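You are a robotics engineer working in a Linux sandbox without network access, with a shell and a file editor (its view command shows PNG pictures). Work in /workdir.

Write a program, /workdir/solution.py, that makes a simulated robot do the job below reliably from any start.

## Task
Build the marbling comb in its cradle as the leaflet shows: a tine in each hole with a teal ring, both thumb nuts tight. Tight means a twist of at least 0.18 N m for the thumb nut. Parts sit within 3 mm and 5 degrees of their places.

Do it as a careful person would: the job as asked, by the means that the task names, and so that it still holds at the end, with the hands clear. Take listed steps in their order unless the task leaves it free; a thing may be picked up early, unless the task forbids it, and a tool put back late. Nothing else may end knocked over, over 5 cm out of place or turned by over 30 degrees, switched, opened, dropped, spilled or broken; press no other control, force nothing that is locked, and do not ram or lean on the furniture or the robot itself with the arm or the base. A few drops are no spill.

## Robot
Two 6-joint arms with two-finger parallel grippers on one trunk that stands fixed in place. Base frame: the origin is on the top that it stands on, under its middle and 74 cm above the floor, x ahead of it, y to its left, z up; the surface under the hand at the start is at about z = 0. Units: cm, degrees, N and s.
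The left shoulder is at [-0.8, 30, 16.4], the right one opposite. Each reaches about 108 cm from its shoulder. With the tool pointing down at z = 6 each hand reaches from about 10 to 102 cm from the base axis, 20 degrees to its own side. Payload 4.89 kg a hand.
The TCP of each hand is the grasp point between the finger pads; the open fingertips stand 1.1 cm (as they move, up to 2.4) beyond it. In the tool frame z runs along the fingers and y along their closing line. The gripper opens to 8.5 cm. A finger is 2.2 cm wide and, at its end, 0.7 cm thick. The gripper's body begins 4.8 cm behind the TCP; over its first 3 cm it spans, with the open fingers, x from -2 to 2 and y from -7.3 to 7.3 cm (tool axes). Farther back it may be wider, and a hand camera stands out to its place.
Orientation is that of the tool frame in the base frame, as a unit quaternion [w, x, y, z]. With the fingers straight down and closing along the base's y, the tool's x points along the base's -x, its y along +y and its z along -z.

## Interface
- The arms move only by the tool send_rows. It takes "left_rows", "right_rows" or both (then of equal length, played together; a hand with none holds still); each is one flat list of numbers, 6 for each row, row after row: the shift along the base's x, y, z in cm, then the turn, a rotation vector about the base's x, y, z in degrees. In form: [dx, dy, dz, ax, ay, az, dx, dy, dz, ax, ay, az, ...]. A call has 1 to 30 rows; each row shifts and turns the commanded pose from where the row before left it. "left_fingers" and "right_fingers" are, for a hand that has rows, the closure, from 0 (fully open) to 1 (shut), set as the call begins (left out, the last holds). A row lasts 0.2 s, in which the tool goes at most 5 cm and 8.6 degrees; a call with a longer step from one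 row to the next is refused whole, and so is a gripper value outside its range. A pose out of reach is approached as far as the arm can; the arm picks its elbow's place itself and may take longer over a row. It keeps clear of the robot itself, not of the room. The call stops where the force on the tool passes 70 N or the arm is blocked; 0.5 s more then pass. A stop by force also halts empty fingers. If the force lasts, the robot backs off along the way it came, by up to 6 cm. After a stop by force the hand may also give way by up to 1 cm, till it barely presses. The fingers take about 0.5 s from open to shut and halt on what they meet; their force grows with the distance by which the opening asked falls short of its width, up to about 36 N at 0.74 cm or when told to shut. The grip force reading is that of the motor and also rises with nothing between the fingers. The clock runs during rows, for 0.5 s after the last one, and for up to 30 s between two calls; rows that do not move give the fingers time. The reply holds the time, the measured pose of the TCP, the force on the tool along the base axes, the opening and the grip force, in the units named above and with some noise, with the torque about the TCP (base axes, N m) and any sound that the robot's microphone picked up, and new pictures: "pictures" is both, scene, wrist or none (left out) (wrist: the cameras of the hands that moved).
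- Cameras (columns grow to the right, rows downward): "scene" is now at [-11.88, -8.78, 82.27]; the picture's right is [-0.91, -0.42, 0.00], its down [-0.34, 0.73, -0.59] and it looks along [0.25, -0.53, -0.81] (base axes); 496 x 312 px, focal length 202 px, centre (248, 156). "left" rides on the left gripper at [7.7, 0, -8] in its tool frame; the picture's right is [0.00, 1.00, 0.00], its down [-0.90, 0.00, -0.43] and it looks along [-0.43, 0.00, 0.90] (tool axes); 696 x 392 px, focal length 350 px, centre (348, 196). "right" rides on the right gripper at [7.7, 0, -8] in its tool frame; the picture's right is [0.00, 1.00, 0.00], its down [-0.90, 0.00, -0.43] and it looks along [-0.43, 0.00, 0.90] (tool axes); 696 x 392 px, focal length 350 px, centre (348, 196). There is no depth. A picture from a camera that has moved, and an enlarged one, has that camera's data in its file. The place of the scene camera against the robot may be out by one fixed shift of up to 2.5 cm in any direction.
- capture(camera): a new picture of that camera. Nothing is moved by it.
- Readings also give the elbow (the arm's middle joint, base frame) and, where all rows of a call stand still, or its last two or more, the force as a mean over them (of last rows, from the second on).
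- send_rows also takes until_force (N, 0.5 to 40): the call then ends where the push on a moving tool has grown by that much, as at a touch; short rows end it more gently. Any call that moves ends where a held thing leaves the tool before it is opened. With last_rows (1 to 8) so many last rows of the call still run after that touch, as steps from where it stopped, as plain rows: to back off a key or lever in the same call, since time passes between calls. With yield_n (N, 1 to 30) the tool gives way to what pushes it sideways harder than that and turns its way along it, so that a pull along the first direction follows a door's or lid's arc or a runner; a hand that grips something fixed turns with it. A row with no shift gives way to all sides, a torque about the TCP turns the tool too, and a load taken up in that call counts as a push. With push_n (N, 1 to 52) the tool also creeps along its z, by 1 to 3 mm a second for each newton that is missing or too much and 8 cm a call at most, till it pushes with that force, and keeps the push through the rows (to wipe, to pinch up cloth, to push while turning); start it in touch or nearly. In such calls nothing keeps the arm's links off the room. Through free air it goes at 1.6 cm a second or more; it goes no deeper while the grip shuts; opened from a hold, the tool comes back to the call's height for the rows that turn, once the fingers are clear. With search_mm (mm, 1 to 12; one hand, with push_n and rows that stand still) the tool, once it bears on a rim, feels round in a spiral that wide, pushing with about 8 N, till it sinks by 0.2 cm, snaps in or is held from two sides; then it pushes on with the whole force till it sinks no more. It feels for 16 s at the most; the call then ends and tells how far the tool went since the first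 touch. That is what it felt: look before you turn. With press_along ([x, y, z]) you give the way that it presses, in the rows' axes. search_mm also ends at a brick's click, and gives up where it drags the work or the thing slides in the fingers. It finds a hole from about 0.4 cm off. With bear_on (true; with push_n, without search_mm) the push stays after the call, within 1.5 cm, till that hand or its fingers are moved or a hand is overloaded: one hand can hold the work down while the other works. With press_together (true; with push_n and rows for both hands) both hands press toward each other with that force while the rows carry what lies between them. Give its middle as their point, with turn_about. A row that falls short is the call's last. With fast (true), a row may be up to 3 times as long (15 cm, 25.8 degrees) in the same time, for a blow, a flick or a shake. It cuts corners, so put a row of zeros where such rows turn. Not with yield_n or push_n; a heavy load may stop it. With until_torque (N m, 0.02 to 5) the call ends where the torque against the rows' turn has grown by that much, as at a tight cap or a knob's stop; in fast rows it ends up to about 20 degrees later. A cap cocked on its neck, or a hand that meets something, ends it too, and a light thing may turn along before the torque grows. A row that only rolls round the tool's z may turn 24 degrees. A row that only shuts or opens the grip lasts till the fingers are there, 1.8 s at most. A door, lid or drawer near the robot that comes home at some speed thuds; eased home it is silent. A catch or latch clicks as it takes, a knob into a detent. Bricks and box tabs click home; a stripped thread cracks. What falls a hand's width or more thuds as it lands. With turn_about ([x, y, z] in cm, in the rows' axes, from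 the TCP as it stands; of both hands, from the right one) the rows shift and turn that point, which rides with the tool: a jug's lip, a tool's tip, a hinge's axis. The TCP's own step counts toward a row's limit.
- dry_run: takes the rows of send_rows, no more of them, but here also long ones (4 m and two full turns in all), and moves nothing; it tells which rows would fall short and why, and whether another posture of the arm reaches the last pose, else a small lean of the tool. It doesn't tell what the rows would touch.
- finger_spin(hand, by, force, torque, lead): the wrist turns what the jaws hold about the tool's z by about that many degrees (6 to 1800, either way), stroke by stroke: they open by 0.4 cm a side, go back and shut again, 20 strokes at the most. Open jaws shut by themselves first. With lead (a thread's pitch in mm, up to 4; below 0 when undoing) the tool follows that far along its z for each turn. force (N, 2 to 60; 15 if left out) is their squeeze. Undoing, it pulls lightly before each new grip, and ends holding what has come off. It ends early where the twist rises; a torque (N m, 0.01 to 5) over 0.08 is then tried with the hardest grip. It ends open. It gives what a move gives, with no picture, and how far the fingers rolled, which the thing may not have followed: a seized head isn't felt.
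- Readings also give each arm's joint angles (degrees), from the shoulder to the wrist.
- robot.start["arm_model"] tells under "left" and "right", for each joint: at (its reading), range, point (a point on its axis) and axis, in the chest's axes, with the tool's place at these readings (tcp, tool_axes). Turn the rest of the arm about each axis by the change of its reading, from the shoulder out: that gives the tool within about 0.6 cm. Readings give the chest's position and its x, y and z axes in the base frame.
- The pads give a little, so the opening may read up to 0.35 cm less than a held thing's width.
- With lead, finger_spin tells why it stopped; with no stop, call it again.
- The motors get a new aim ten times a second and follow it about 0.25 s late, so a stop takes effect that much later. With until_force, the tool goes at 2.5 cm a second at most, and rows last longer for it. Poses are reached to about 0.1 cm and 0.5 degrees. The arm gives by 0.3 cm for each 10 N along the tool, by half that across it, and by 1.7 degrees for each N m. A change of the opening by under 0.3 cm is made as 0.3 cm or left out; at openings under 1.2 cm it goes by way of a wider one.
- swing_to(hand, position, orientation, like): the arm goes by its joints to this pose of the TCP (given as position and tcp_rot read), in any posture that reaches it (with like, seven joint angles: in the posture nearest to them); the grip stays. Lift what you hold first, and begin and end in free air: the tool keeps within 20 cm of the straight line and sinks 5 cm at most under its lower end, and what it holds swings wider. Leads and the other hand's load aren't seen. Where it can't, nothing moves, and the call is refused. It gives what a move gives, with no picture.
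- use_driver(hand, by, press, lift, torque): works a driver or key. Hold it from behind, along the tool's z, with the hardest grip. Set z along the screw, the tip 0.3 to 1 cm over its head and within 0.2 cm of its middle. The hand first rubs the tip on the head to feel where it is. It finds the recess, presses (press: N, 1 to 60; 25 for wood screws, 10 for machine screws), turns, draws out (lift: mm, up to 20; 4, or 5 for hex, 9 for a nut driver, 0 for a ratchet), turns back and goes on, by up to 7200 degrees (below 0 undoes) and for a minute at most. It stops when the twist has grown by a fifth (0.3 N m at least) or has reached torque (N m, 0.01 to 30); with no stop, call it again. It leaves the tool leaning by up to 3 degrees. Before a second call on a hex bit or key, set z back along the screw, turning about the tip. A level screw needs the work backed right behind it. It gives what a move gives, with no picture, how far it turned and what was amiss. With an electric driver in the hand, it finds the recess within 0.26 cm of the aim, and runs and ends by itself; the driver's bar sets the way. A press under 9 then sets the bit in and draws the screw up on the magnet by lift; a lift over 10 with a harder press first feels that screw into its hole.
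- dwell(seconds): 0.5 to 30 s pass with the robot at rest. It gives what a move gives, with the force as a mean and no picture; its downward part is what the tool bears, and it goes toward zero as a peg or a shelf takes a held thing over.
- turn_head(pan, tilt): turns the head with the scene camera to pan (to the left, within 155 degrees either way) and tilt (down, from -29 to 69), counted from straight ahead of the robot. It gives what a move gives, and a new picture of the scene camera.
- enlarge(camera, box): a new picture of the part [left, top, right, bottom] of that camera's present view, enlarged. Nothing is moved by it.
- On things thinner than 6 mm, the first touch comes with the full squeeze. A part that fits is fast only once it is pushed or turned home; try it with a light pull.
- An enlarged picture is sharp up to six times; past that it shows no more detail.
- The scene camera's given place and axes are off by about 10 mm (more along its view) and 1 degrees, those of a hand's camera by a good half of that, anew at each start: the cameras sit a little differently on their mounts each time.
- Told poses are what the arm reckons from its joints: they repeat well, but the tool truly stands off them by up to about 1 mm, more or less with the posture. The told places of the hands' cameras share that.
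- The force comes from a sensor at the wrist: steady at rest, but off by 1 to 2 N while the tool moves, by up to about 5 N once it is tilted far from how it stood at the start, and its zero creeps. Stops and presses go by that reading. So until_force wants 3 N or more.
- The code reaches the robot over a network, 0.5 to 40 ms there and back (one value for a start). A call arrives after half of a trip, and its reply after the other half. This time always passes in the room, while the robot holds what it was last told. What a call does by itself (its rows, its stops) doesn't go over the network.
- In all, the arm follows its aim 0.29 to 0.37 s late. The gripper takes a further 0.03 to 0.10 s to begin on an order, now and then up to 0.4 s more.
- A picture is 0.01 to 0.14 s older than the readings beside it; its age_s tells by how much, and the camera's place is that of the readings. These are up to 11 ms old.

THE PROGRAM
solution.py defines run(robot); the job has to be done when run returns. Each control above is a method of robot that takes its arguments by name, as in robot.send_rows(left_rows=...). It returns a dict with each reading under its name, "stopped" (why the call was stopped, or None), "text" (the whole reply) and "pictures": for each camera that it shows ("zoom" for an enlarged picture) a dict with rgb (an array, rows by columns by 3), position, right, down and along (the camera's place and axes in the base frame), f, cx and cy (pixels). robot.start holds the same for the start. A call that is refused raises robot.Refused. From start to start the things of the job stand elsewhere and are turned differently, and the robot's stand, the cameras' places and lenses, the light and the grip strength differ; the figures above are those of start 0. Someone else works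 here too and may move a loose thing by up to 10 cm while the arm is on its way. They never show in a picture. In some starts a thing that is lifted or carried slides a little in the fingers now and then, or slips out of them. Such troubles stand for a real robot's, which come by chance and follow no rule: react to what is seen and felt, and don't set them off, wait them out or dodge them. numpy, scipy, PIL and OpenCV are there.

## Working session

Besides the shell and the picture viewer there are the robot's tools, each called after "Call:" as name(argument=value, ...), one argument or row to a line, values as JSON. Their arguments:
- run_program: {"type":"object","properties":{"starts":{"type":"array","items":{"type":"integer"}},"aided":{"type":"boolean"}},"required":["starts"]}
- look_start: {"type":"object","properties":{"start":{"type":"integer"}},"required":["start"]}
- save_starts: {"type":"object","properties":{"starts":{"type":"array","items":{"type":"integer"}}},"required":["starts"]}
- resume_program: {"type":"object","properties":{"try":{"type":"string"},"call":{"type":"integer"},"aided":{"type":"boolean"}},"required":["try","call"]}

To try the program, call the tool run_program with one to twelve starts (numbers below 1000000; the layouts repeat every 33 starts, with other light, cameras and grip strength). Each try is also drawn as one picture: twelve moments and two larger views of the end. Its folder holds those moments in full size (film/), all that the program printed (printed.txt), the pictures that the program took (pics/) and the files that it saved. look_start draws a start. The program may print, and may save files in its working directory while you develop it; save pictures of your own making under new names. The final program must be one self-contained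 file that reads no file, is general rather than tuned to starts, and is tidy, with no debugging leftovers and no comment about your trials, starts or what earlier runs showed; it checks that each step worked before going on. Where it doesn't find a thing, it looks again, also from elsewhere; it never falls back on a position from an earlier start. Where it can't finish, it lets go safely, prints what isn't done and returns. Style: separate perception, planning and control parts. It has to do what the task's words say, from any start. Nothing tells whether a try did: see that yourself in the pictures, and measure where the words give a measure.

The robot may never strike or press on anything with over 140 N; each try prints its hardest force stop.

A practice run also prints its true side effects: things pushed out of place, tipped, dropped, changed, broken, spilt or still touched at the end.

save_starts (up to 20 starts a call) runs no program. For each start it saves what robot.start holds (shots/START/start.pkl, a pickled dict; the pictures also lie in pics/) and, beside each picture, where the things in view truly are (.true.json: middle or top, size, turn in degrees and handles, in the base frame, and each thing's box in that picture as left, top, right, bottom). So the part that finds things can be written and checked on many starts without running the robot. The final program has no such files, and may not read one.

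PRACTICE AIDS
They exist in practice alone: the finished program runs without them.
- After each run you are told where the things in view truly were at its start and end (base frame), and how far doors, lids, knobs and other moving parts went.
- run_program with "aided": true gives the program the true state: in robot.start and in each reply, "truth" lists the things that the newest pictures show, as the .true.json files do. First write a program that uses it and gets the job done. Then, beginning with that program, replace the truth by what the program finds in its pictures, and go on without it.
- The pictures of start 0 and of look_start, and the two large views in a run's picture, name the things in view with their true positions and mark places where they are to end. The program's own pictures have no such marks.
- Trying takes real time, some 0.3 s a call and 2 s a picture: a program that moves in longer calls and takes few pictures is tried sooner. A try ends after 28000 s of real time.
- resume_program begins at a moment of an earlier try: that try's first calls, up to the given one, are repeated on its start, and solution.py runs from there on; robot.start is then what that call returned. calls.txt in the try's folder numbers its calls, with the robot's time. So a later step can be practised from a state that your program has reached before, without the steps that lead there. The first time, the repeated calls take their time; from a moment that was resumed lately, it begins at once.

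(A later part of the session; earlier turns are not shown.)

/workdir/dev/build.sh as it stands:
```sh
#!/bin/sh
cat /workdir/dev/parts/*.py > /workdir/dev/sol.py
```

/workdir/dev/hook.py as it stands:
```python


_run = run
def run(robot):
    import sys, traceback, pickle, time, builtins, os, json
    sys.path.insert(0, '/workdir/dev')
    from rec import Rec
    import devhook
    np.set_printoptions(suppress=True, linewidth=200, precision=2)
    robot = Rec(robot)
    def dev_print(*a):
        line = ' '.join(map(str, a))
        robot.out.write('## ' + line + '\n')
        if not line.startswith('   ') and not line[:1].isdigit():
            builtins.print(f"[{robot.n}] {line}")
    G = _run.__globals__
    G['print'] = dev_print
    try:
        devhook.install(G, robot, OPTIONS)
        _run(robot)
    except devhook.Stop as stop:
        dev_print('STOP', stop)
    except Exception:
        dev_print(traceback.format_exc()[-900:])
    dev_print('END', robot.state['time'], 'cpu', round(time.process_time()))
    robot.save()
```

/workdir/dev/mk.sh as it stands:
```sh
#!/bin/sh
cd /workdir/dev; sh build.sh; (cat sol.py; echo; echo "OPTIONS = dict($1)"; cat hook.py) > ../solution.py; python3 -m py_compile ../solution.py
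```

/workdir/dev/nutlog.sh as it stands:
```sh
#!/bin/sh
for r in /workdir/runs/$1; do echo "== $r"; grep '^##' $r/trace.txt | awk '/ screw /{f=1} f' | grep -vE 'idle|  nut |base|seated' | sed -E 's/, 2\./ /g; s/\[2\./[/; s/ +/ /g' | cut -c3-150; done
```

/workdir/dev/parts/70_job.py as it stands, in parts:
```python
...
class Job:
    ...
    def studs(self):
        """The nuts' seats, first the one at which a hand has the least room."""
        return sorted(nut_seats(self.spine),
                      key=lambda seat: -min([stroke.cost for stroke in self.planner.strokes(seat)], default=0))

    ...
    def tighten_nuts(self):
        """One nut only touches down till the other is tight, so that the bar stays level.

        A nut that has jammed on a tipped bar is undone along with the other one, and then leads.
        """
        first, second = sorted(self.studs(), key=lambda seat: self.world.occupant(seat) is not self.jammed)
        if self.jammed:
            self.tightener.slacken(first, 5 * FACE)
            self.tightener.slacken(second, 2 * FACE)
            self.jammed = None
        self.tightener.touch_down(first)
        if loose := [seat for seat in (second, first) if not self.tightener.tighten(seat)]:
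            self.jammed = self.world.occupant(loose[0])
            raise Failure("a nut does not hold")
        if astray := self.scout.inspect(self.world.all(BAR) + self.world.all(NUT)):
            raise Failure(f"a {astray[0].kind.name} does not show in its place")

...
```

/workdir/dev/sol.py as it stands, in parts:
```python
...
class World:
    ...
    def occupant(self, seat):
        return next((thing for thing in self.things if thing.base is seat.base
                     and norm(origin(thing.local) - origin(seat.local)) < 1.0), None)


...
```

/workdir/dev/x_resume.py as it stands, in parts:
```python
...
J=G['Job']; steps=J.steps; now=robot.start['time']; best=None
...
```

```bash
sh /workdir/dev/nutlog.sh '063_*'
```

```text
== /workdir/runs/063_start452
 1143 screw right 180.0 2.0
 1160 screw left 180.0 2.0
 wound [0.26 0.17] [55 6 55]
 1210 screw right 180.0 2.0
 steps [ 0.29 0.19 0.09 -0.05 0.44 0.42] [53 55 6 55 48 39 53]
 wound [0.3] [53 55]
 holds not [ 0. 0.02 -0.08 -0.1 -0.08 -0.07 -0.08 -0.05 -0.11 -0.07 -0.06] [53 48 39 39 39 39 39 39 39 39 39]
 steps [0.1 0.09 0.11 0.16 0.42 0.39] [39 39 39 39 39 39 53]
 wound [0.31] [53 55]
 1297 screw left 180.0 2.0
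 steps [ 0.21 0.1 -0.01 0.12 0.43 0.28] [55 6 55 53 39 48 55]
 steps [0.19 0.15 0.05 0.05 0.43 0.35] [55 6 55 53 44 48 55]
 holds [ 0. 0.05 0.1 -0.17 -0.32] [55 53 44 39 44]
 steps [0.24 0.15 0.02 0.09 0.46 0.36] [55 6 55 53 39 48 55]
 wound [0.28] [55 6]
 A step failed, as a nut does not hold.
 1387 screw right 180.0 2.0
 1444 screw left 180.0 2.0
 1477 screw right 180.0 2.0
 steps [ 0.01 0.04 0.03 0.01 -0. 0.01] [39 39 39 39 39 39 39]
 steps [0.03 0.04 0.05 0.02 0.04 0.05] [39 39 39 39 39 39 39]
 wound [0.01 0.06 0.08 0.02 0.44] [39 39 39 39 39 39]
 1566 screw left 180.0 2.0
 wound [0.13 0.13 0.22 0.3 0.33 0.43] [44 39 39 39 39 44 44]
 holds [ 0. -0.1 -0.21 -0.2 ] [44 39 44 44]
 steps [ 0.27 0.13 0.11 -0.03 0.26 0.35] [53 55 6 55 48 39 44]
 steps [0.37 0.28 0.23 0.11 0.01 0.27] [44 53 55 6 55 48 39]
 1645 screw right 180.0 2.0
 steps [0.07 0.13 0.06 0.06 0.31 0.39] [44 44 44 44 44 44 53]
 steps [ 0.33 0.19 0.09 -0.05 0.45 0.4 ] [53 55 6 55 48 39 53]
 wound [0.3] [53 55]
 holds not [ 0. 0.03 -0.09 -0.05 -0.05 -0.12 -0.04 -0.05 -0.05 -0.07 -0.05] [53 48 39 39 39 39 39 39 39 39 39]
 steps [0.12 0.08 0.05 0.07 0.41 0.38] [39 39 39 39 39 39 53]
 wound [0.31] [53 55]
 A step failed, as a nut does not hold.
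 1742 screw right 180.0 2.0
 1801 screw left 180.0 2.0
 1834 screw right 180.0 2.0
 steps [0. 0.03 0.03 0.04 0.02 0.02] [39 39 39 39 39 39 39]
 steps [0.01 0.02 0.05 0.02 0.04 0.04] [39 39 39 39 39 39 39]
 wound [0. 0.04 0.04 0.03 0.45] [39 39 39 39 39 39]
 1924 screw left 180.0 2.0
 steps [0.01 0.05 0.01 0.01 0.06 0.08] [39 39 39 39 39 39 39]
 steps [0.11 0.19 0.11 0.22 0.31 0.35] [39 39 39 39 39 44 44]
 steps [ 0.33 0.27 0.19 0.04 -0.1 0.45] [48 53 6 6 55 48 39]
 wound [0.41 0.29] [44 53 55]
 holds [ 0. -0.29 -0.31] [39 44 44]
 steps [ 0.25 0.24 0.16 0.06 -0.1 0.43] [48 55 6 6 55 44 44]
 steps [ 0.3 0.23 0.18 0.05 -0.03 0.3 ] [44 53 55 6 55 48 39]
 2037 screw right 180.0 2.0
 steps [0.08 0.07 0.09 0.11 0.44 0.41] [39 39 39 39 39 39 53]
 wound [0.33] [53 55]
 holds not [ 0. -0.01 0.01 -0.08 -0.05 -0.08 -0.08 -0.08 -0.09 -0.06 -0.06] [53 48 39 39 39 39 39 39 39 39 39]
 steps [0.07 0.12 0.09 0.09 0.42 0.41] [39 39 39 39 39 44 53]
 wound [0.34] [53 55]
 A step failed, as a nut does not hold.
 Not done: tighten the nuts.
 END 2121.6 cpu 20
```

```bash
cd /workdir/dev; sed -i 's/self.tightener.slacken(first, 5 \* FACE)/self.tightener.slacken(first, 360)/; s/self.tightener.slacken(second, 2 \* FACE)/self.tightener.slacken(second, 90)/' parts/70_job.py; cat x_resume.py > x_jam.py; cat >> x_jam.py <<'EOF'
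tn=J.tighten_nuts; once=[]
def my_tn(self):
    if not once: once.append(1); self.jammed=self.world.occupant(self.studs()[1])
    return tn(self)
J.tighten_nuts=my_tn
J.start_nuts=lambda self:None
EOF
sh mk.sh "extra='/workdir/dev/x_jam.py',runs='056_*'"
```

```text
(no output)
```

Call:
resume_program(
  try="056_start452",
  call=680,
)

```text
start 452: the program ran to its end; ended at 1537 s after 246 calls; force stops 0; side effects: none; picture: runs/064_start452/film.png
truly, at the start (base frame, cm): comb spine middle [32.2, 29.7, 2.4], turned -39.0 degrees; comb tine middle [39.8, 47.7, 3.3], turned -121.0 degrees; comb tine middle [37.6, 44.3, 3.3], turned -121.0 degrees; comb tine middle [35.5, 41.0, 3.3], turned -121.0 degrees; comb handle bar middle [20.6, 9.8, 1.8], turned 16.0 degrees; thumb nut middle [55.8, 34.9, 0.7], turned -155.0 degrees; thumb nut middle [-5.5, 12.0, 0.7], turned -60.0 degrees; comb leaflet middle [40.9, 0.4, 13.3], turned -130.0 degrees; tine holder middle [37.6, 44.4, 1.4], turned -123.0 degrees; walnut bow tie middle [47.4, 58.0, 0.7], turned -41.0 degrees; walnut bow tie middle [51.3, 54.1, 0.7], turned -51.0 degrees; walnut bow tie middle [55.2, 50.2, 0.7], turned -42.0 degrees; short frame bar middle [58.1, 60.9, 0.9], turned -48.0 degrees; walnut bow tie middle [59.0, 46.3, 0.7], turned -37.0 degrees; short frame bar middle [63.7, 66.6, 0.9], turned -42.0 degrees
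truly, at the end (base frame, cm): comb spine middle [13.8, 20.1, 7.2], turned -135.0 degrees; comb handle bar middle [13.7, 20.1, 9.0], turned -135.0 degrees; thumb nut middle [6.4, 12.8, 9.1], turned -159.0 degrees; thumb nut middle [21.1, 27.4, 9.1], turned 62.0 degrees; comb leaflet middle [40.9, 0.4, 13.3], turned -130.0 degrees
[0] resume (np.float64(0.0799999999999983), '/workdir/runs/056_start452/snaps.pkl', (680, 'screw'))
[246] The comb is built and both nuts are tight.
[246] END 1536.7 cpu 7
```

```bash
sh /workdir/dev/nutlog.sh '064_*'
```

```text
== /workdir/runs/064_start452
 1143 screw right 180.0 2.0
 1223 screw left 180.0 2.0
 1256 screw right 180.0 2.0
 steps [0.04 0.03 0.03 0.06 0.02 0.02] [39 39 39 39 39 39 39]
 steps [0.02 0.04 0.05 0.06 0.06 0.07] [39 39 39 39 39 39 39]
 wound [0.1 0.11 0.13 0.15 0.43] [39 39 39 39 39 39]
 1360 screw left 180.0 2.0
 steps [0.09 0.17 0.21 0.24 0.22 0.42] [39 39 39 39 39 39 44]
 steps [ 0.3 0.31 0.21 0.1 -0.01 0.15] [44 53 55 6 55 53 39]
 steps [ 0.35 0.28 0.23 0.12 0.06 -0.08] [39 48 55 6 6 53 44]
 holds [ 0. -0.31 -0.31] [44 44 44]
 steps [0.33 0.24 0.13 0.05 0.01 0.21] [44 53 55 6 55 48 39]
 steps [ 0.34 0.23 0.22 0.1 0.04 -0.02] [39 48 55 6 6 53 44]
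 1464 screw right 180.0 2.0
 wound [0.17 0.17 0.19 0.21 0.44 0.4 ] [39 39 39 39 39 44 53]
 holds [ 0. 0.01 -0.08 -0.21 -0.25] [53 48 39 39 39]
 steps [ 0.18 0.03 -0.02 0.15 0.45 0.39] [6 6 55 48 39 44 53]
 wound [0.29] [53 55]
 The comb is built and both nuts are tight.
 END 1536.7 cpu 7
```

```bash
cd /workdir/dev && ls && cat mk.sh && cat final.py && cat nutlog.sh && wc -l parts/* && ls ../runs | tail -20
```

```text
__pycache__
build.sh
capfit.py
capfit2.py
devhook.py
e1.py
e2.py
e3.py
e4.py
e5.py
e6.py
e60.py
e61.py
e62.py
e63.py
e64.py
e65.py
e66.py
e7.py
e70.py
e71.py
e72.py
e73.py
e74.py
ed.py
exp_nuts.py
exp_tw.py
final.py
hook.py
kin0.py
meas1.py
meas2.py
mk.sh
nutlog.sh
parts
parts_bak_036
parts_bak_037
parts_bak_039
parts_bak_042
parts_bak_043
parts_bak_056
pics.py
plib.py
probe_an.py
rec.py
replay.py
rows.pkl
scat.py
show.py
sol.py
t.py
t1.py
t10.py
t11.py
t12.py
t13.py
t14.py
t15.py
t16.py
t17.py
t18.py
t19.py
t2.py
t20.py
t21.py
t22.py
t3.py
t30.py
t31.py
t32.py
t33.py
t34.py
t35.py
t36.py
t37.py
t38.py
t39.py
t4.py
t40.py
t41.py
t42.py
t43.py
t44.py
t45.py
t46.py
t46.sh
t47.py
t5.py
t50.py
t51.py
t52.py
t53.py
t54.py
t55.py
t56.py
t57.py
t58.py
t59.py
t6.py
t60.py
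t61.py
t62.py
t63.py
t7.py
t8.py
t9.py
t_kin.py
vis0.py
x_drop.py
x_jam.py
x_nut.py
x_resume.py
x_slip.py
xb.py
#!/bin/sh
cd /workdir/dev; sh build.sh; (cat sol.py; echo; echo "OPTIONS = dict($1)"; cat hook.py) > ../solution.py; python3 -m py_compile ../solution.py
import re,subprocess,ast
subprocess.run(['sh','/workdir/dev/build.sh'])
out=[]
for line in open('/workdir/dev/sol.py').read().split('\n'):
    s=line.strip()
    if s.startswith('print("   ') or re.match(r'print\(f"\{(self\.)?body\.state\[.time.\]',s): continue
    out.append(line)
text='\n'.join(out).rstrip('\n')+'\n'
text=re.sub(r'\n+(def |class |@dataclass|@cache|# ====.*\n# \w.*\n# ====)',lambda m:'\n\n\n'+m.group(1),text)
text=re.sub(r'(@dataclass(\(eq=False\))?|@cache)\n\n\n',r'\1\n',text)
ast.parse(text)
open('/workdir/solution.py','w').write(text)
print(len(text.split('\n')),'lines; longest',max(map(len,text.split('\n'))))
print([l.strip() for l in text.split('\n') if 'print(' in l])
#!/bin/sh
for r in /workdir/runs/$1; do echo "== $r"; grep '^##' $r/trace.txt | awk '/ screw /{f=1} f' | grep -vE 'idle|  nut |base|seated' | sed -E 's/, 2\./ /g; s/\[2\./[/; s/ +/ /g' | cut -c3-150; done
   204 parts/10_geometry.py
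   139 parts/20_robot.py
   342 parts/30_parts.py
   308 parts/40_perception.py
   100 parts/45_stock.py
    47 parts/46_checks.py
    76 parts/47_locate.py
   475 parts/50_planning.py
   228 parts/60_control.py
   672 parts/70_job.py
  2591 total
056_start420
056_start421
056_start422
056_start423
056_start424
056_start425
056_start426
056_start427
056_start428
056_start429
056_start443
056_start452
057_start452
058_start452
059_start452
060_start452
061_start424
062_start424
063_start452
064_start452
```

```bash
cd /workdir/dev && cat parts/70_job*
```

```text
# =============================================================================
# Job
# =============================================================================

TABLE = dots(np.arange(-8, 81, 4), np.arange(-108, 109, 4), 0)  # where things are looked for
PROBES = 0.16 * np.array([(0, 0), (1, 0), (-1, 0), (0, 1), (0, -1), (2, 0), (-2, 0), (1, 1), (-1, -1), (1, -1), (-1, 1),
                          (3, 0), (-3, 0)])  # where a part is offered, in turn: along the pads and across them
RUN_DOWN = NUT_DOWN + 0.4 * PITCH  # so far a nut turns freely
SNUG_TWIST, TIGHT_TWIST = 0.14, 0.18  # a nut that takes the one has met the bar; a tight one bears the other either way
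WANTED_TWIST, LEAST_TWIST = 0.35, 0.22  # a nut is turned up to the one; the other has to do if the fingers slip
RIDING = 0.09  # so far the jaws are forced open as the pads ride over the corners of a nut that stands fast


class Mover:
    """Brings the arms to postures, one at a time, by planned routes that the robot has confirmed."""

    def __init__(self, body, planner):
        self.body, self.planner = body, planner

    def go(self, rig, joints, then=()):
        """Tells whether there was a way to the posture, and on through the further poses."""
        route = self.planner.route(rig, joints)
        if route is None or not self.body.can_follow(rig.side, route, then):
            print("   no way", route is None, self.body.state["text"][:250] if route is not None else joints.round())
            return False
        self.planner.passed[rig.side] = np.concatenate([self.planner.passed[rig.side], route])
        self.body.travel(rig.side, route)
        return True

    def empty(self, side):
        return Rig(side, self.body.opening(side))

    def park(self, side):
        rest = self.planner.rest.get(side)
        return rest is None or swing(self.body.joints(side), rest) < 3 or self.go(self.empty(side), rest)

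    def prepare(self, side, opening=None):
        """Gets the other arm out of this one's way, and sets this one's fingers."""
        if not (self.park(OTHER[side]) or self.park(side) and self.park(OTHER[side])):
            raise Failure(f"the {OTHER[side]} arm finds no way to its rest")
        if opening:
            self.body.open_to(side, opening)

    def look_at(self, points, distance, weights=None, sides=SIDES, unlike=()):
        weights = np.ones(len(points)) if weights is None else weights
        for farther in (1.0, 1.35, 1.8):
            for side, joints in self.planner.viewpoints(sides, points, weights, farther * distance, unlike)[:12]:
                self.prepare(side)
                if self.go(self.empty(side), joints):
                    return self.body.look(side)
        raise Failure("no camera can be brought to the place")


class Scout:
    """Finds the things and keeps the world true to the pictures."""

    def __init__(self, body, world, mover):
        self.body, self.world, self.mover = body, world, mover
        self.examined = None  # the thing that a search has just found

    def likely_places(self):
        """Weights for the table's points: high before the hands, low far from them."""
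        middle = np.mean([self.body.robot.start[side + "_position"] for side in SIDES], 0) * [0, 1, 0] + [28, 0, 0]
        weights = np.exp(-norm((TABLE - middle) / [32, 48, 1]) ** 4) + 0.02 * np.exp(-norm(TABLE - middle) / 60)
        return weights * np.all([norm(TABLE - arm.foot) > 9 for arm in ARMS.values()], 0)

    def survey(self):
        """Looks about till every part is found; then finds the cameras' mounts from closer looks."""
        stock, weights, followed = Stock(), self.likely_places(), []
        views = [self.body.look(side) for side in SIDES]
        for _ in range(16):
            for view in views:
                stock.add(view)
                self.world.things = stock.things()
                weights[view.sees(TABLE, self.world.boxes()) & (norm(TABLE - origin(view.pose)) < 75)] *= 0.15
            if len(self.world.things) == sum(WANTED.values()):
                break
            for box in self.world.boxes():
                weights[box.distance(TABLE) < 1] = 0
            hints = [hint for hint in stock.hints() if all(norm(hint[0] - done) > 3 for done in followed)]
            if hints and len(stock.views) > 3 + 2 * len(followed):
                followed.append(hints[0][0])
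                views = [self.mover.look_at(hints[0], 42)]
            else:
                views = [self.mover.look_at(TABLE, 50, weights)]
        else:
            raise Failure("not all parts were found")
        stock.calibrate(self.body.mounts)
        self.mover.planner.choose_rests()
        for side in sorted(SIDES, key=lambda side: side != views[-1].side):
            self.calibrate(stock, side)
        self.world.bare = stock.bare_table()
        for holder in self.world.all(HOLDER):
            self.world.things += [Thing(TINE, seat.local, holder) for seat in holder_seats(holder)]

    def calibrate(self, stock, side):
        things = [thing for thing in self.world.things if thing.kind.period == 180]
        points = [carry(thing.pose, oblong(*2 * thing.kind.boxes[0].half[:2], 2)) for thing in things]
        weights = np.repeat([3.0 if thing.kind is SPINE else 1.0 for thing in things], 4)
        views = []
        while len(views) < 5:
            views.append(self.mover.look_at(np.concatenate(points), 30, weights, [side], views))
            stock.add(views[-1])
            self.world.things = stock.things()
            doubt = stock.calibrate(self.body.mounts)[side]
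            print("   mount", side, self.body.mounts[side].round(2), round(doubt, 3))
            if len(views) > 1 and doubt < 0.05:
                return

    def others(self, thing):
        return self.world.boxes(but=[thing])

    def confirm(self, thing, view):
        """Fits a thing that stands loose anew, and fails if it is no longer about there."""
        before, found = thing.pose, refit(view, thing.kind, thing.pose, self.others(thing))
        if found is None and thing is self.examined:
            return
        if found is None:
            self.world.lose(thing, thing.middle())
        else:
            thing.put(found)
        if found is None or not same_place(thing.kind, before, found, 1.0):
            raise Moved(f"the {thing.kind.name} is not where it was")

    def as_seen(self, views, seat, guess, boxes=()):
        """The seat's pose by these pictures of its base, which takes out their camera's own small errors."""
        if seat.base is None:
            return guess
        base = fit(views, seat.base.kind, guess @ inverse(seat.local), 0.3, NEARLY_KNOWN,
                   self.others(seat.base) + list(boxes), seat.local @ shift(z=seat.depth))
        print("   base", round(base.shown, 2), round(base.in_view, 2), step_between(guess, base.pose @ seat.local).round(2))
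        return base.pose @ seat.local if base.shown > 0.5 else guess

    def sits(self, part, view):
        """Whether the picture shows the part where the world has it."""
        pose = self.as_seen([view], Seat(part.base, part.local), part.pose)
        if part.base is None:
            found = refit(view, part.kind, pose, self.others(part)) if part.kind.steady(pose) else None
            print("   lies", found is not None and step_between(pose, found).round(2))
            part.put(pose if found is None else found)
            return found is not None
        if part.kind is TINE:
            return shows_tine(view, pose, self.others(part))
        found = fit([view], part.kind, pose, 0.5, ANY_WAY * (1 if part.kind.period else 0.2), self.others(part))
        ends = [(x * part.kind.size * 0.8, 0, 0) for x in (-1, 1)] if part.kind.period else [(0, 0, 0.7)]
        off = carry(found.pose, ends) - carry(pose, ends)
        print("   seated", round(found.shown, 2), round(found.in_view, 2), step_between(pose, found.pose).round(2), off.round(2).ravel())
        return found.shown > 0.55 and norm(off).max() < 0.75 and np.abs(off[:, 2]).max() < 0.4

    def inspect(self, parts):
        """Those of the parts that do not show in their seats, from any of three sides."""
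        points, views = np.concatenate([carry(part.pose, part.kind.solids[0].corners) for part in parts]), []
        while parts and len(views) < 3:
            views.append(self.mover.look_at(points, 26, unlike=views))
            parts = [part for part in parts if not self.sits(part, views[-1])]
        return parts

    def read_rings(self, spine):
        points, views = carry(spine.pose, vec(*np.transpose(HOLES), SPINE_TOP)), []
        while len(views) < 4:
            views.append(self.mover.look_at(points, 24, unlike=views))
            found = fit(views[-1:], SPINE, spine.pose, 0.4, NEARLY_KNOWN, self.others(spine))
            if holes := ringed_holes(views[-1], Thing(SPINE, found.pose)):
                return holes
        raise Failure("the rings could not be read")

    def find(self, part, seats, near):
        """Finds a part whose place is in doubt: near that point, in one of the seats or else lying about."""
        self.world.lose(part, near)
        for supposed in [Thing(part.kind, seat.local, seat.base) for seat in seats
                         if seat.base and norm((origin(seat.pose) - near)[:2]) < 6]:
            points = carry(supposed.pose, part.kind.solids[0].corners)
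            with self.world.supposing(added=[supposed]):
                sits = self.sits(supposed, self.mover.look_at(points, 24))
            if sits:
                self.world.place(part, supposed.base, supposed.local)
                break
        self.search()

    def search(self):
        """Finds the lost things again."""
        for thing, near in list(self.world.lost.items()):
            with self.world.supposing(without=[other for other in self.world.things if other.base is thing]):
                pose = self.hunt(thing.kind, near)
            self.world.place(thing, None, pose)
            self.examined = thing

    def hunt(self, kind, near):
        """Looks round that point and then farther off; the weaker a lead, the later it is followed."""
        cells, boxes = near * [1, 1, 0] + dots(*[np.arange(-45, 46, 2.5)] * 2, 0.6), self.world.boxes()
        gaps = [box.distance(cells) for box in boxes] + [norm(cells - arm.foot) - 7 for arm in ARMS.values()]
        cells = cells[np.min(gaps, 0) > 0.3]
        weights, views, pool, refuted = np.exp(-norm((cells - near)[:, :2]) / 9), [], [], []
        for least in np.linspace(0.72, 0.35, 20):
            views = views[-1:] + [self.mover.look_at(cells, 30 + kind.size, weights, unlike=views[-1:])]
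            weights[views[-1].sees(cells, boxes) & (norm(cells - origin(views[-1].pose)) < 48 + kind.size)] *= 0.2
            pool += [(score - norm(kind.middle(guess) - near) / 200, guess)
                     for guess, score in leads(views[-1], kind, self.world.things)]
            for score, guess in sorted(pool, key=lambda lead: -lead[0]):
                if score > least and all(norm(kind.middle(guess) - place) > 2 for place in refuted):
                    print("   lead", kind.middle(guess).round(1), round(score, 2))
                    if (pose := self.examine(kind, guess)) is not None:
                        return pose
                    refuted.append(kind.middle(guess))
        raise Failure(f"the {kind.name} was not found again")

    def examine(self, kind, guess):
        """The pose of a thing that lies about there, if close pictures from two or three sides show one."""
        views, close_ups = [], []
        while len(views) < 3:
            points = kind.corners(guess)[::5]
            try:
                views.append(self.mover.look_at(points, 21 + kind.size / 2, unlike=views))
            except Failure:
                return None
            close_ups.append(self.body.magnify(views[-1].side, views[-1], np.concatenate([points - 1, points + 1])))
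            if len(views) > 1 and (pose := locate(views, close_ups, kind, guess, self.world.boxes())) is not None:
                print("   located", kind.middle(pose).round(2), round(tilt_of(pose), 1))
                return None if all(in_conflict(kind, pose, view, self.world.things) for view in views) else pose
            again = [lead for lead in leads(views[-1], kind, self.world.things)
                     if norm(kind.middle(lead[0]) - kind.middle(guess)) < 2 + kind.size / 3]
            if not again and len(views) > 1:
                return None
            guess = max(again, key=lambda lead: lead[1], default=[guess])[0]
        return None


class Carrier:
    """Takes parts and puts them in their seats."""

    def __init__(self, body, world, planner, mover, scout):
        self.body, self.world, self.planner, self.mover, self.scout = body, world, planner, mover, scout

    def bring(self, part, seat):
        """Gets the part into the seat, by way of a stop-over if need be."""
        patience = STOP_OVER_COST
        for _ in range(8):
            if self.world.occupant(seat) is part:
                return
            self.clear_way(part)
            if self.carry(part, self.planner.options(part, seat, patience)):
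                patience = np.inf
        raise Failure(f"the {part.kind.name} could not be put in its place")

    def clear_way(self, part):
        """Makes room for a hand at the part: loose things are moved aside, or a tine is drawn into the open."""
        for _ in range(5):
            if self.planner.can_take(part, part.kind.holds):
                return
            for thing in self.planner.blockers(part):
                if moves := self.planner.stop_overs(thing, [Seat(None, thing.pose)]):
                    self.carry(thing, moves)
                    break
            else:
                if not (part.kind is TINE and part.base is None and self.drag(part)):
                    return

    def drag(self, tine):
        """Tells whether a hand could get to the tine; it is then looked for anew."""
        body = self.body
        for drag in self.planner.drags(tine)[:12]:
            side, end = drag.side, shift(*drag.way) @ drag.tool
            self.mover.prepare(side)
            body.set_fingers(side, 0)
            if self.mover.go(self.mover.empty(side), ARMS[side].joints(drag.tool @ shift(z=-STAND_OFF)),
                             [drag.tool, end, end @ shift(z=-STAND_OFF)]):
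                break
        else:
            return False
        print(f"{body.state['time']:.0f} drag", side, round(drag.cost, 1), tine.middle().round(1), drag.way.round(1), round(tilt_of(drag.tool)))
        self.planner.dragged.append(drag)
        try:
            if not body.glide(side, drag.tool, 0.3, until_force=5):
                body.settle(side, drag.tool, 0.1)
                body.lower(side, shift(z=-1.0) @ drag.tool, 0.6, 3.0)
            body.glide(side, shift(*drag.way) @ body.pose(side), 0.08, until_force=14)
        except Dropped:  # it was only ever under the fingers
< truncated lines 278-364 >
..., 0.3, **({} if back else {"until_force": 7}))
            if touched and norm(origin(body.pose(side)) - origin(tool)) > 0.3:
                raise Failure(f"the fingers met something on their way to the {kind.name}")
        self.scout.examined = None
        body.settle(side, shift(z=0.12) @ body.pose(side) if touched else tool)
        if rig.hold.low:
            body.lower(side, shift(z=-0.6) @ tool, 0.0, 3.0)
        body.set_fingers(side, 0)
        if not body.holds(side, rig.hold):
            raise Failure(f"the fingers missed the {kind.name}")
        rig.held = inverse(body.pose(side)) @ pose
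        self.world.lose(part, part.middle())
        body.glide(side, shift(z=lift_for(part)) @ body.pose(side), 0.25)

    def sight(self, rig, seat=None, seat_pose=None):
        """Looks where the part sits in the fingers; given a seat, also gives where that is."""
        body, side, kind = self.body, rig.side, rig.kind
        if not body.holds(side, rig.hold):
            raise Dropped(f"the {kind.name} slipped from the {side} hand")
        if not rig.hold.usual:
            return seat_pose
        views, tool = [body.look(side)], body.pose(side)
        if not kind.period:
            points = [kind.corners(tool @ rig.held)] + ([carry(seat_pose, circle(1.2, seat.depth))] if seat else [])
            views.append(body.magnify(side, views[0], np.concatenate(points)))
        found = fit_held(views[-1], kind, tool, rig.held)
        print("   held", round(found.shown, 2), round(found.in_view, 2), (step_between(rig.held, inverse(tool) @ found.pose)).round(2))
        if found.shown > 0.5:
            rig.held = inverse(tool) @ found.pose
        return self.scout.as_seen(views, seat, seat_pose, Thing(kind, tool @ rig.held).boxes()) if seat else seat_pose

    def hover(self, rig, seat):
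        """Brings the held part over its seat; gives its turn and fall there, and the seat's pose as seen."""
        arm = ARMS[rig.side]
        for turned, fall in self.planner.puts(rig, seat)[:8]:
            down = shift(z=fall) @ seat.pose @ turned
            over = shift(z=seat.depth + HOVER) @ down
            beside = [shift(z=4) @ over @ shift(y=y) for y in (6, -6) if rig.kind.period and seat.base]
            beside.sort(key=lambda pose: -self.planner.room(rig, arm.joints(pose @ inverse(rig.held)))[0])
            for first in beside + [over]:
                tools = np.array([first, over, down]) @ inverse(rig.held)
                joints = arm.joints(tools[0])
                if (self.planner.room(rig, joints) >= CLOSE).all() and self.mover.go(rig, joints, tools[1:]):
                    return turned, fall, self.sight(rig, seat, seat.pose)
        raise Failure(f"the {rig.kind.name} cannot be brought over its place")

    def put(self, part, rig, seat):
        """Lowers the held part into the seat; if it meets an edge, it is offered again a little to the side."""
        body, side, kind = self.body, rig.side, rig.kind
        self.sight(rig)
        turned, fall, target = self.hover(rig, seat)
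        entry = seat.depth - fall
        for along, across in PROBES if seat.depth else PROBES[:1]:
            closing = unit(body.pose(side)[:3, 1] * [1, 1, 0])
            probe = shift(*(along * np.cross(closing, UP) + across * closing + fall * UP))
            for _ in range(3):
                tool = probe @ target @ turned @ inverse(rig.held)
                body.settle(side, shift(z=entry + 1.5) @ tool)
                target = self.sight(rig, None if kind.period else seat, target)
                tool, before = probe @ target @ turned @ inverse(rig.held), tool
                if norm(origin(tool @ rig.held) - origin(before @ rig.held)) < 0.15:
                    break
            body.settle(side, shift(z=entry + 1.5) @ tool)
            press = 0.0 if fall else 0.15
            short = body.lower(side, shift(z=-press) @ tool, entry + press, kind.touch) - press
            print("   lowered", along, across, round(short, 2), body.wrench(side)[0])
            if short < (max(0.3, entry / 2, entry - 1.2) if seat.depth else 1.2):
                break
            body.glide(side, shift(z=1.5) @ body.pose(side), 0.3)
        else:
            raise Failure(f"the {kind.name} does not go into its place")
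        if kind is TINE and not seat.base:  # it rolls at the least push, so it is to come to rest between the pads
            body.set_fingers(side, rig.hold.width + 0.45)
            body.call("dwell", seconds=1.5)
        self.world.place(part, seat.base, seat.local @ turned if kind.period else seat.local)


class Tightener:
    """Screws the nuts down in strokes, turning the hand about the stud."""

    def __init__(self, body, world, planner, mover):
        self.body, self.world, self.planner, self.mover = body, world, planner, mover

    def approach(self, nut, stroke):
        self.mover.prepare(stroke.side, NUT.holds[0].opening)
        angles = stroke.arc * np.array([4, 3, 2, 1, 0, 2, 4, 5, 6, 7, 8]) / 8
        tools = shift(*origin(nut.pose)) @ turn(z=-angles) @ stroke.grip
        stand_off = ARMS[stroke.side].joints(tools[0] @ shift(z=-STAND_OFF))
        return self.mover.go(self.mover.empty(stroke.side), stand_off, tools)

    @contextmanager
    def at(self, seat):
        """Brings a hand to the nut on that stud, and takes it away again afterwards."""
        body, nut = self.body, self.world.occupant(seat)
        stroke = next((stroke for stroke in self.planner.strokes(seat)[:12] if self.approach(nut, stroke)), None)
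        if stroke is None:
            raise Failure("no hand can turn the nut")
        side = stroke.side
        print(f"{body.state['time']:.0f} screw", side, stroke.arc, round(stroke.cost, 1))
        view = body.magnify(side, body.look(side), carry(nut.pose, circle(2.0, 0.7)))
        found = fit([view], NUT, nut.pose, 0.3, NEARLY_KNOWN, self.world.boxes(but=[nut]))
        print("   nut", round(found.shown, 2), step_between(nut.pose, found.pose).round(2))
        crank = Crank(body, stroke, nut, origin(found.pose if found.shown > 0.6 else nut.pose)[:2])
        try:
            if body.glide(side, crank.tool(crank.angle), 0.3, until_force=8):
                raise Failure("the fingers met something on their way to the nut")
            yield crank
        finally:
            crank.let_go()
            middle = shift(z=max(body.pose(side)[2, 3] - crank.tool(0)[2, 3], 0)) @ crank.tool(stroke.arc / 2)
            body.glide(side, middle)
            body.glide(side, middle @ shift(z=-STAND_OFF), 0.3)

    @staticmethod
    def spin(crank):
        """Spins the nut down to just over the bar, in whole strokes."""
        while (left := FACE * np.round((crank.nut.local[2, 3] - RUN_DOWN) / PITCH * 360 / FACE)) > 0:
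            crank.take_hold()
            crank.turn_to(min(crank.arc, left))

    @staticmethod
    def wind(crank, wanted):
        """Turns the nut on till it takes that twist, or till the pads ride over its corners twice running."""
        twists, slips = [0.0, 0.0], 0
        for _ in range(int(6 * 360 / crank.short_arc)):
            crank.take_hold()
            first, openings = len(twists), [crank.opening()]
            for twist in crank.steps(crank.short_arc, STEP):
                twists.append(twist)
                openings.append(crank.opening())
                if np.mean(twists[-3:]) >= wanted:
                    print("   wound", np.round(twists[first:], 2), openings)
                    return
            print("   steps", np.round(twists[first:], 2), openings)
            slips = slips + 1 if np.ptp(openings) > RIDING and max(twists[first:]) >= LEAST_TWIST else 0
            if slips == 2:
                return
        raise Failure("the nut does not get tight")

    @staticmethod
    def unwind(crank, angle):
        for _ in range(round(angle / crank.short_arc)):
            crank.take_hold(crank.short_arc)
            crank.turn_to(0)

    @staticmethod
    def holds(crank):
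        """Whether the nut resists being undone; one that is only jammed on a tipped bar does not."""
        crank.take_hold(crank.short_arc)
        twists, openings = [0.0], [crank.opening()]
        for twist in crank.steps(0, 0.6 * STEP):
            twists.append(twist)
            openings.append(crank.opening())
            if -np.mean(twists[-2:]) >= TIGHT_TWIST or openings[-1] - min(openings) > RIDING:
                print("   holds", np.round(twists, 2), openings)
                return True
        print("   holds not", np.round(twists, 2), openings)
        return False

    def run_down(self, seat):
        with self.at(seat) as crank:
            self.spin(crank)

    def touch_down(self, seat):
        """Leaves the nut just short of pressing on the bar."""
        with self.at(seat) as crank:
            self.spin(crank)
            crank.tare()
            self.wind(crank, SNUG_TWIST)
            self.unwind(crank, FACE)

    def tighten(self, seat):
        """Tells whether the nut, turned as far as it goes, also holds."""
        with self.at(seat) as crank:
            self.spin(crank)
            crank.tare()
            self.wind(crank, WANTED_TWIST)
            holds = self.holds(crank)
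            self.wind(crank, WANTED_TWIST)
            return holds

    def slacken(self, seat, angle):
        with self.at(seat) as crank:
            self.unwind(crank, angle)


class Job:
    def __init__(self, robot):
        self.body, self.world = Body(robot), World()
        self.planner = Planner(self.body, self.world)
        self.mover = Mover(self.body, self.planner)
        self.scout = Scout(self.body, self.world, self.mover)
        self.carrier = Carrier(self.body, self.world, self.planner, self.mover, self.scout)
        self.tightener = Tightener(self.body, self.world, self.planner, self.mover)
        self.holes = self.jammed = None

    @property
    def spine(self):
        return self.world.all(SPINE)[0]

    def fetch_far_parts(self):
        """The comb will stand in the way of an arm's shoulder; parts out of reach by then are fetched first."""
        cradle = self.world.all(CRADLE)[0]
        spine = Thing(SPINE, spine_seat(cradle).local, cradle)
        bar = Thing(BAR, bar_seat(spine).local, spine)
        nuts = [Thing(NUT, seat.local, spine) for seat in nut_seats(spine)]
        for part in self.world.all(BAR):
            self.fetch(part, [bar_seat(spine)], [spine])
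        for part in self.world.all(NUT):
            self.fetch(part, nut_seats(spine), [spine, bar], nuts)
        for part in self.world.all(TINE):
            self.fetch(part, tine_seats(spine, [HOLES[0], HOLES[-1]]), [spine])

    def fetch(self, part, seats, built, its_like=()):
        """Sees to it that the part can be taken to the seats, once those parts and its like are built in."""
        fetched = False
        for _ in range(6):
            with self.world.supposing_built([*built, *its_like]), self.world.supposing(without=self.world.all(TINE)):
                if self.planner.can_take(part) and (fetched or self.planner.in_reach(part.middle())):
                    return
            self.carrier.clear_way(part)
            moves = self.planner.stop_overs(part, seats, built) or self.planner.rescues(part, seats, built)
            if not moves:
                return
            fetched = self.carrier.carry(part, moves)

    def fill(self, seats, kind):
        """Puts a part of that kind into each of the spine's seats that is empty."""
        while empty := [seat for seat in seats if not self.world.occupant(seat)]:
            loose = [part for part in self.world.all(kind) if part.base is not self.spine]
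            self.carrier.bring(*self.planner.pairs(loose, empty)[0])

    def seat_spine(self):
        self.carrier.bring(self.spine, spine_seat(self.world.all(CRADLE)[0]))

    def set_tines(self):
        self.holes = self.holes or self.scout.read_rings(self.spine)
        seats = tine_seats(self.spine, self.holes)
        if len(seats) > len(self.world.all(TINE)):
            raise Failure("there are more rings than tines")
        self.fill(seats, TINE)
        if astray := self.scout.inspect([self.world.occupant(seat) for seat in seats]):
            self.world.lose(astray[0], astray[0].middle())
            raise Failure("a tine was not in its hole")

    def lay_bar(self):
        self.carrier.bring(self.world.all(BAR)[0], bar_seat(self.spine))

    def studs(self):
        """The nuts' seats, first the one at which a hand has the least room."""
        return sorted(nut_seats(self.spine),
                      key=lambda seat: -min([stroke.cost for stroke in self.planner.strokes(seat)], default=0))

    def start_nuts(self):
        """The easy nut goes down to just over the bar, so that the other one cannot tip it."""
        studs = self.studs()
        self.fill(studs, NUT)
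        self.tightener.run_down(studs[1])

    def tighten_nuts(self):
        """One nut only touches down till the other is tight, so that the bar stays level.

        A nut that has jammed on a tipped bar is undone along with the other one, and then leads.
        """
        first, second = sorted(self.studs(), key=lambda seat: self.world.occupant(seat) is not self.jammed)
        if self.jammed:
            self.tightener.slacken(first, 360)
            self.tightener.slacken(second, 90)
            self.jammed = None
        self.tightener.touch_down(first)
        if loose := [seat for seat in (second, first) if not self.tightener.tighten(seat)]:
            self.jammed = self.world.occupant(loose[0])
            raise Failure("a nut does not hold")
        if astray := self.scout.inspect(self.world.all(BAR) + self.world.all(NUT)):
            raise Failure(f"a {astray[0].kind.name} does not show in its place")

    def steps(self):
        return {"find the parts": self.scout.survey, "fetch the far parts": self.fetch_far_parts,
                "seat the spine": self.seat_spine, "set the tines": self.set_tines, "lay the handle bar": self.lay_bar,
                "start the nuts": self.start_nuts, "tighten the nuts": self.tighten_nuts}

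    def succeeds(self, step):
        for _ in range(3):
            try:
                self.scout.search()
                step()
                return True
            except Failure as failure:
                print(f"A step failed, as {failure}.")
        return False

    def clear_hands(self):
        for side in SIDES * 2:
            try:
                self.mover.park(side)
            except Failure as failure:
                print(f"The {side} arm is not at rest, as {failure}.")


def run(robot):
    job = Job(robot)
    left = job.steps()
    for name, step in job.steps().items():
        if not job.succeeds(step):
            break
        del left[name]
    job.clear_hands()
    print(f"Not done: {', '.join(left)}." if left else "The comb is built and both nuts are tight.")
```

```bash
cd /workdir/dev && sh mk.sh "" && tail -30 ../solution.py && df -h /workdir | tail -1
```

```text
    print(f"Not done: {', '.join(left)}." if left else "The comb is built and both nuts are tight.")


OPTIONS = dict()


_run = run
def run(robot):
    import sys, traceback, pickle, time, builtins, os, json
    sys.path.insert(0, '/workdir/dev')
    from rec import Rec
    import devhook
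    np.set_printoptions(suppress=True, linewidth=200, precision=2)
    robot = Rec(robot)
    def dev_print(*a):
        line = ' '.join(map(str, a))
        robot.out.write('## ' + line + '\n')
        if not line.startswith('   ') and not line[:1].isdigit():
            builtins.print(f"[{robot.n}] {line}")
    G = _run.__globals__
    G['print'] = dev_print
    try:
        devhook.install(G, robot, OPTIONS)
        _run(robot)
    except devhook.Stop as stop:
        dev_print('STOP', stop)
    except Exception:
        dev_print(traceback.format_exc()[-900:])
    dev_print('END', robot.state['time'], 'cpu', round(time.process_time()))
    robot.save()
/dev/vda        252G  2.0G   80G   3% /
```

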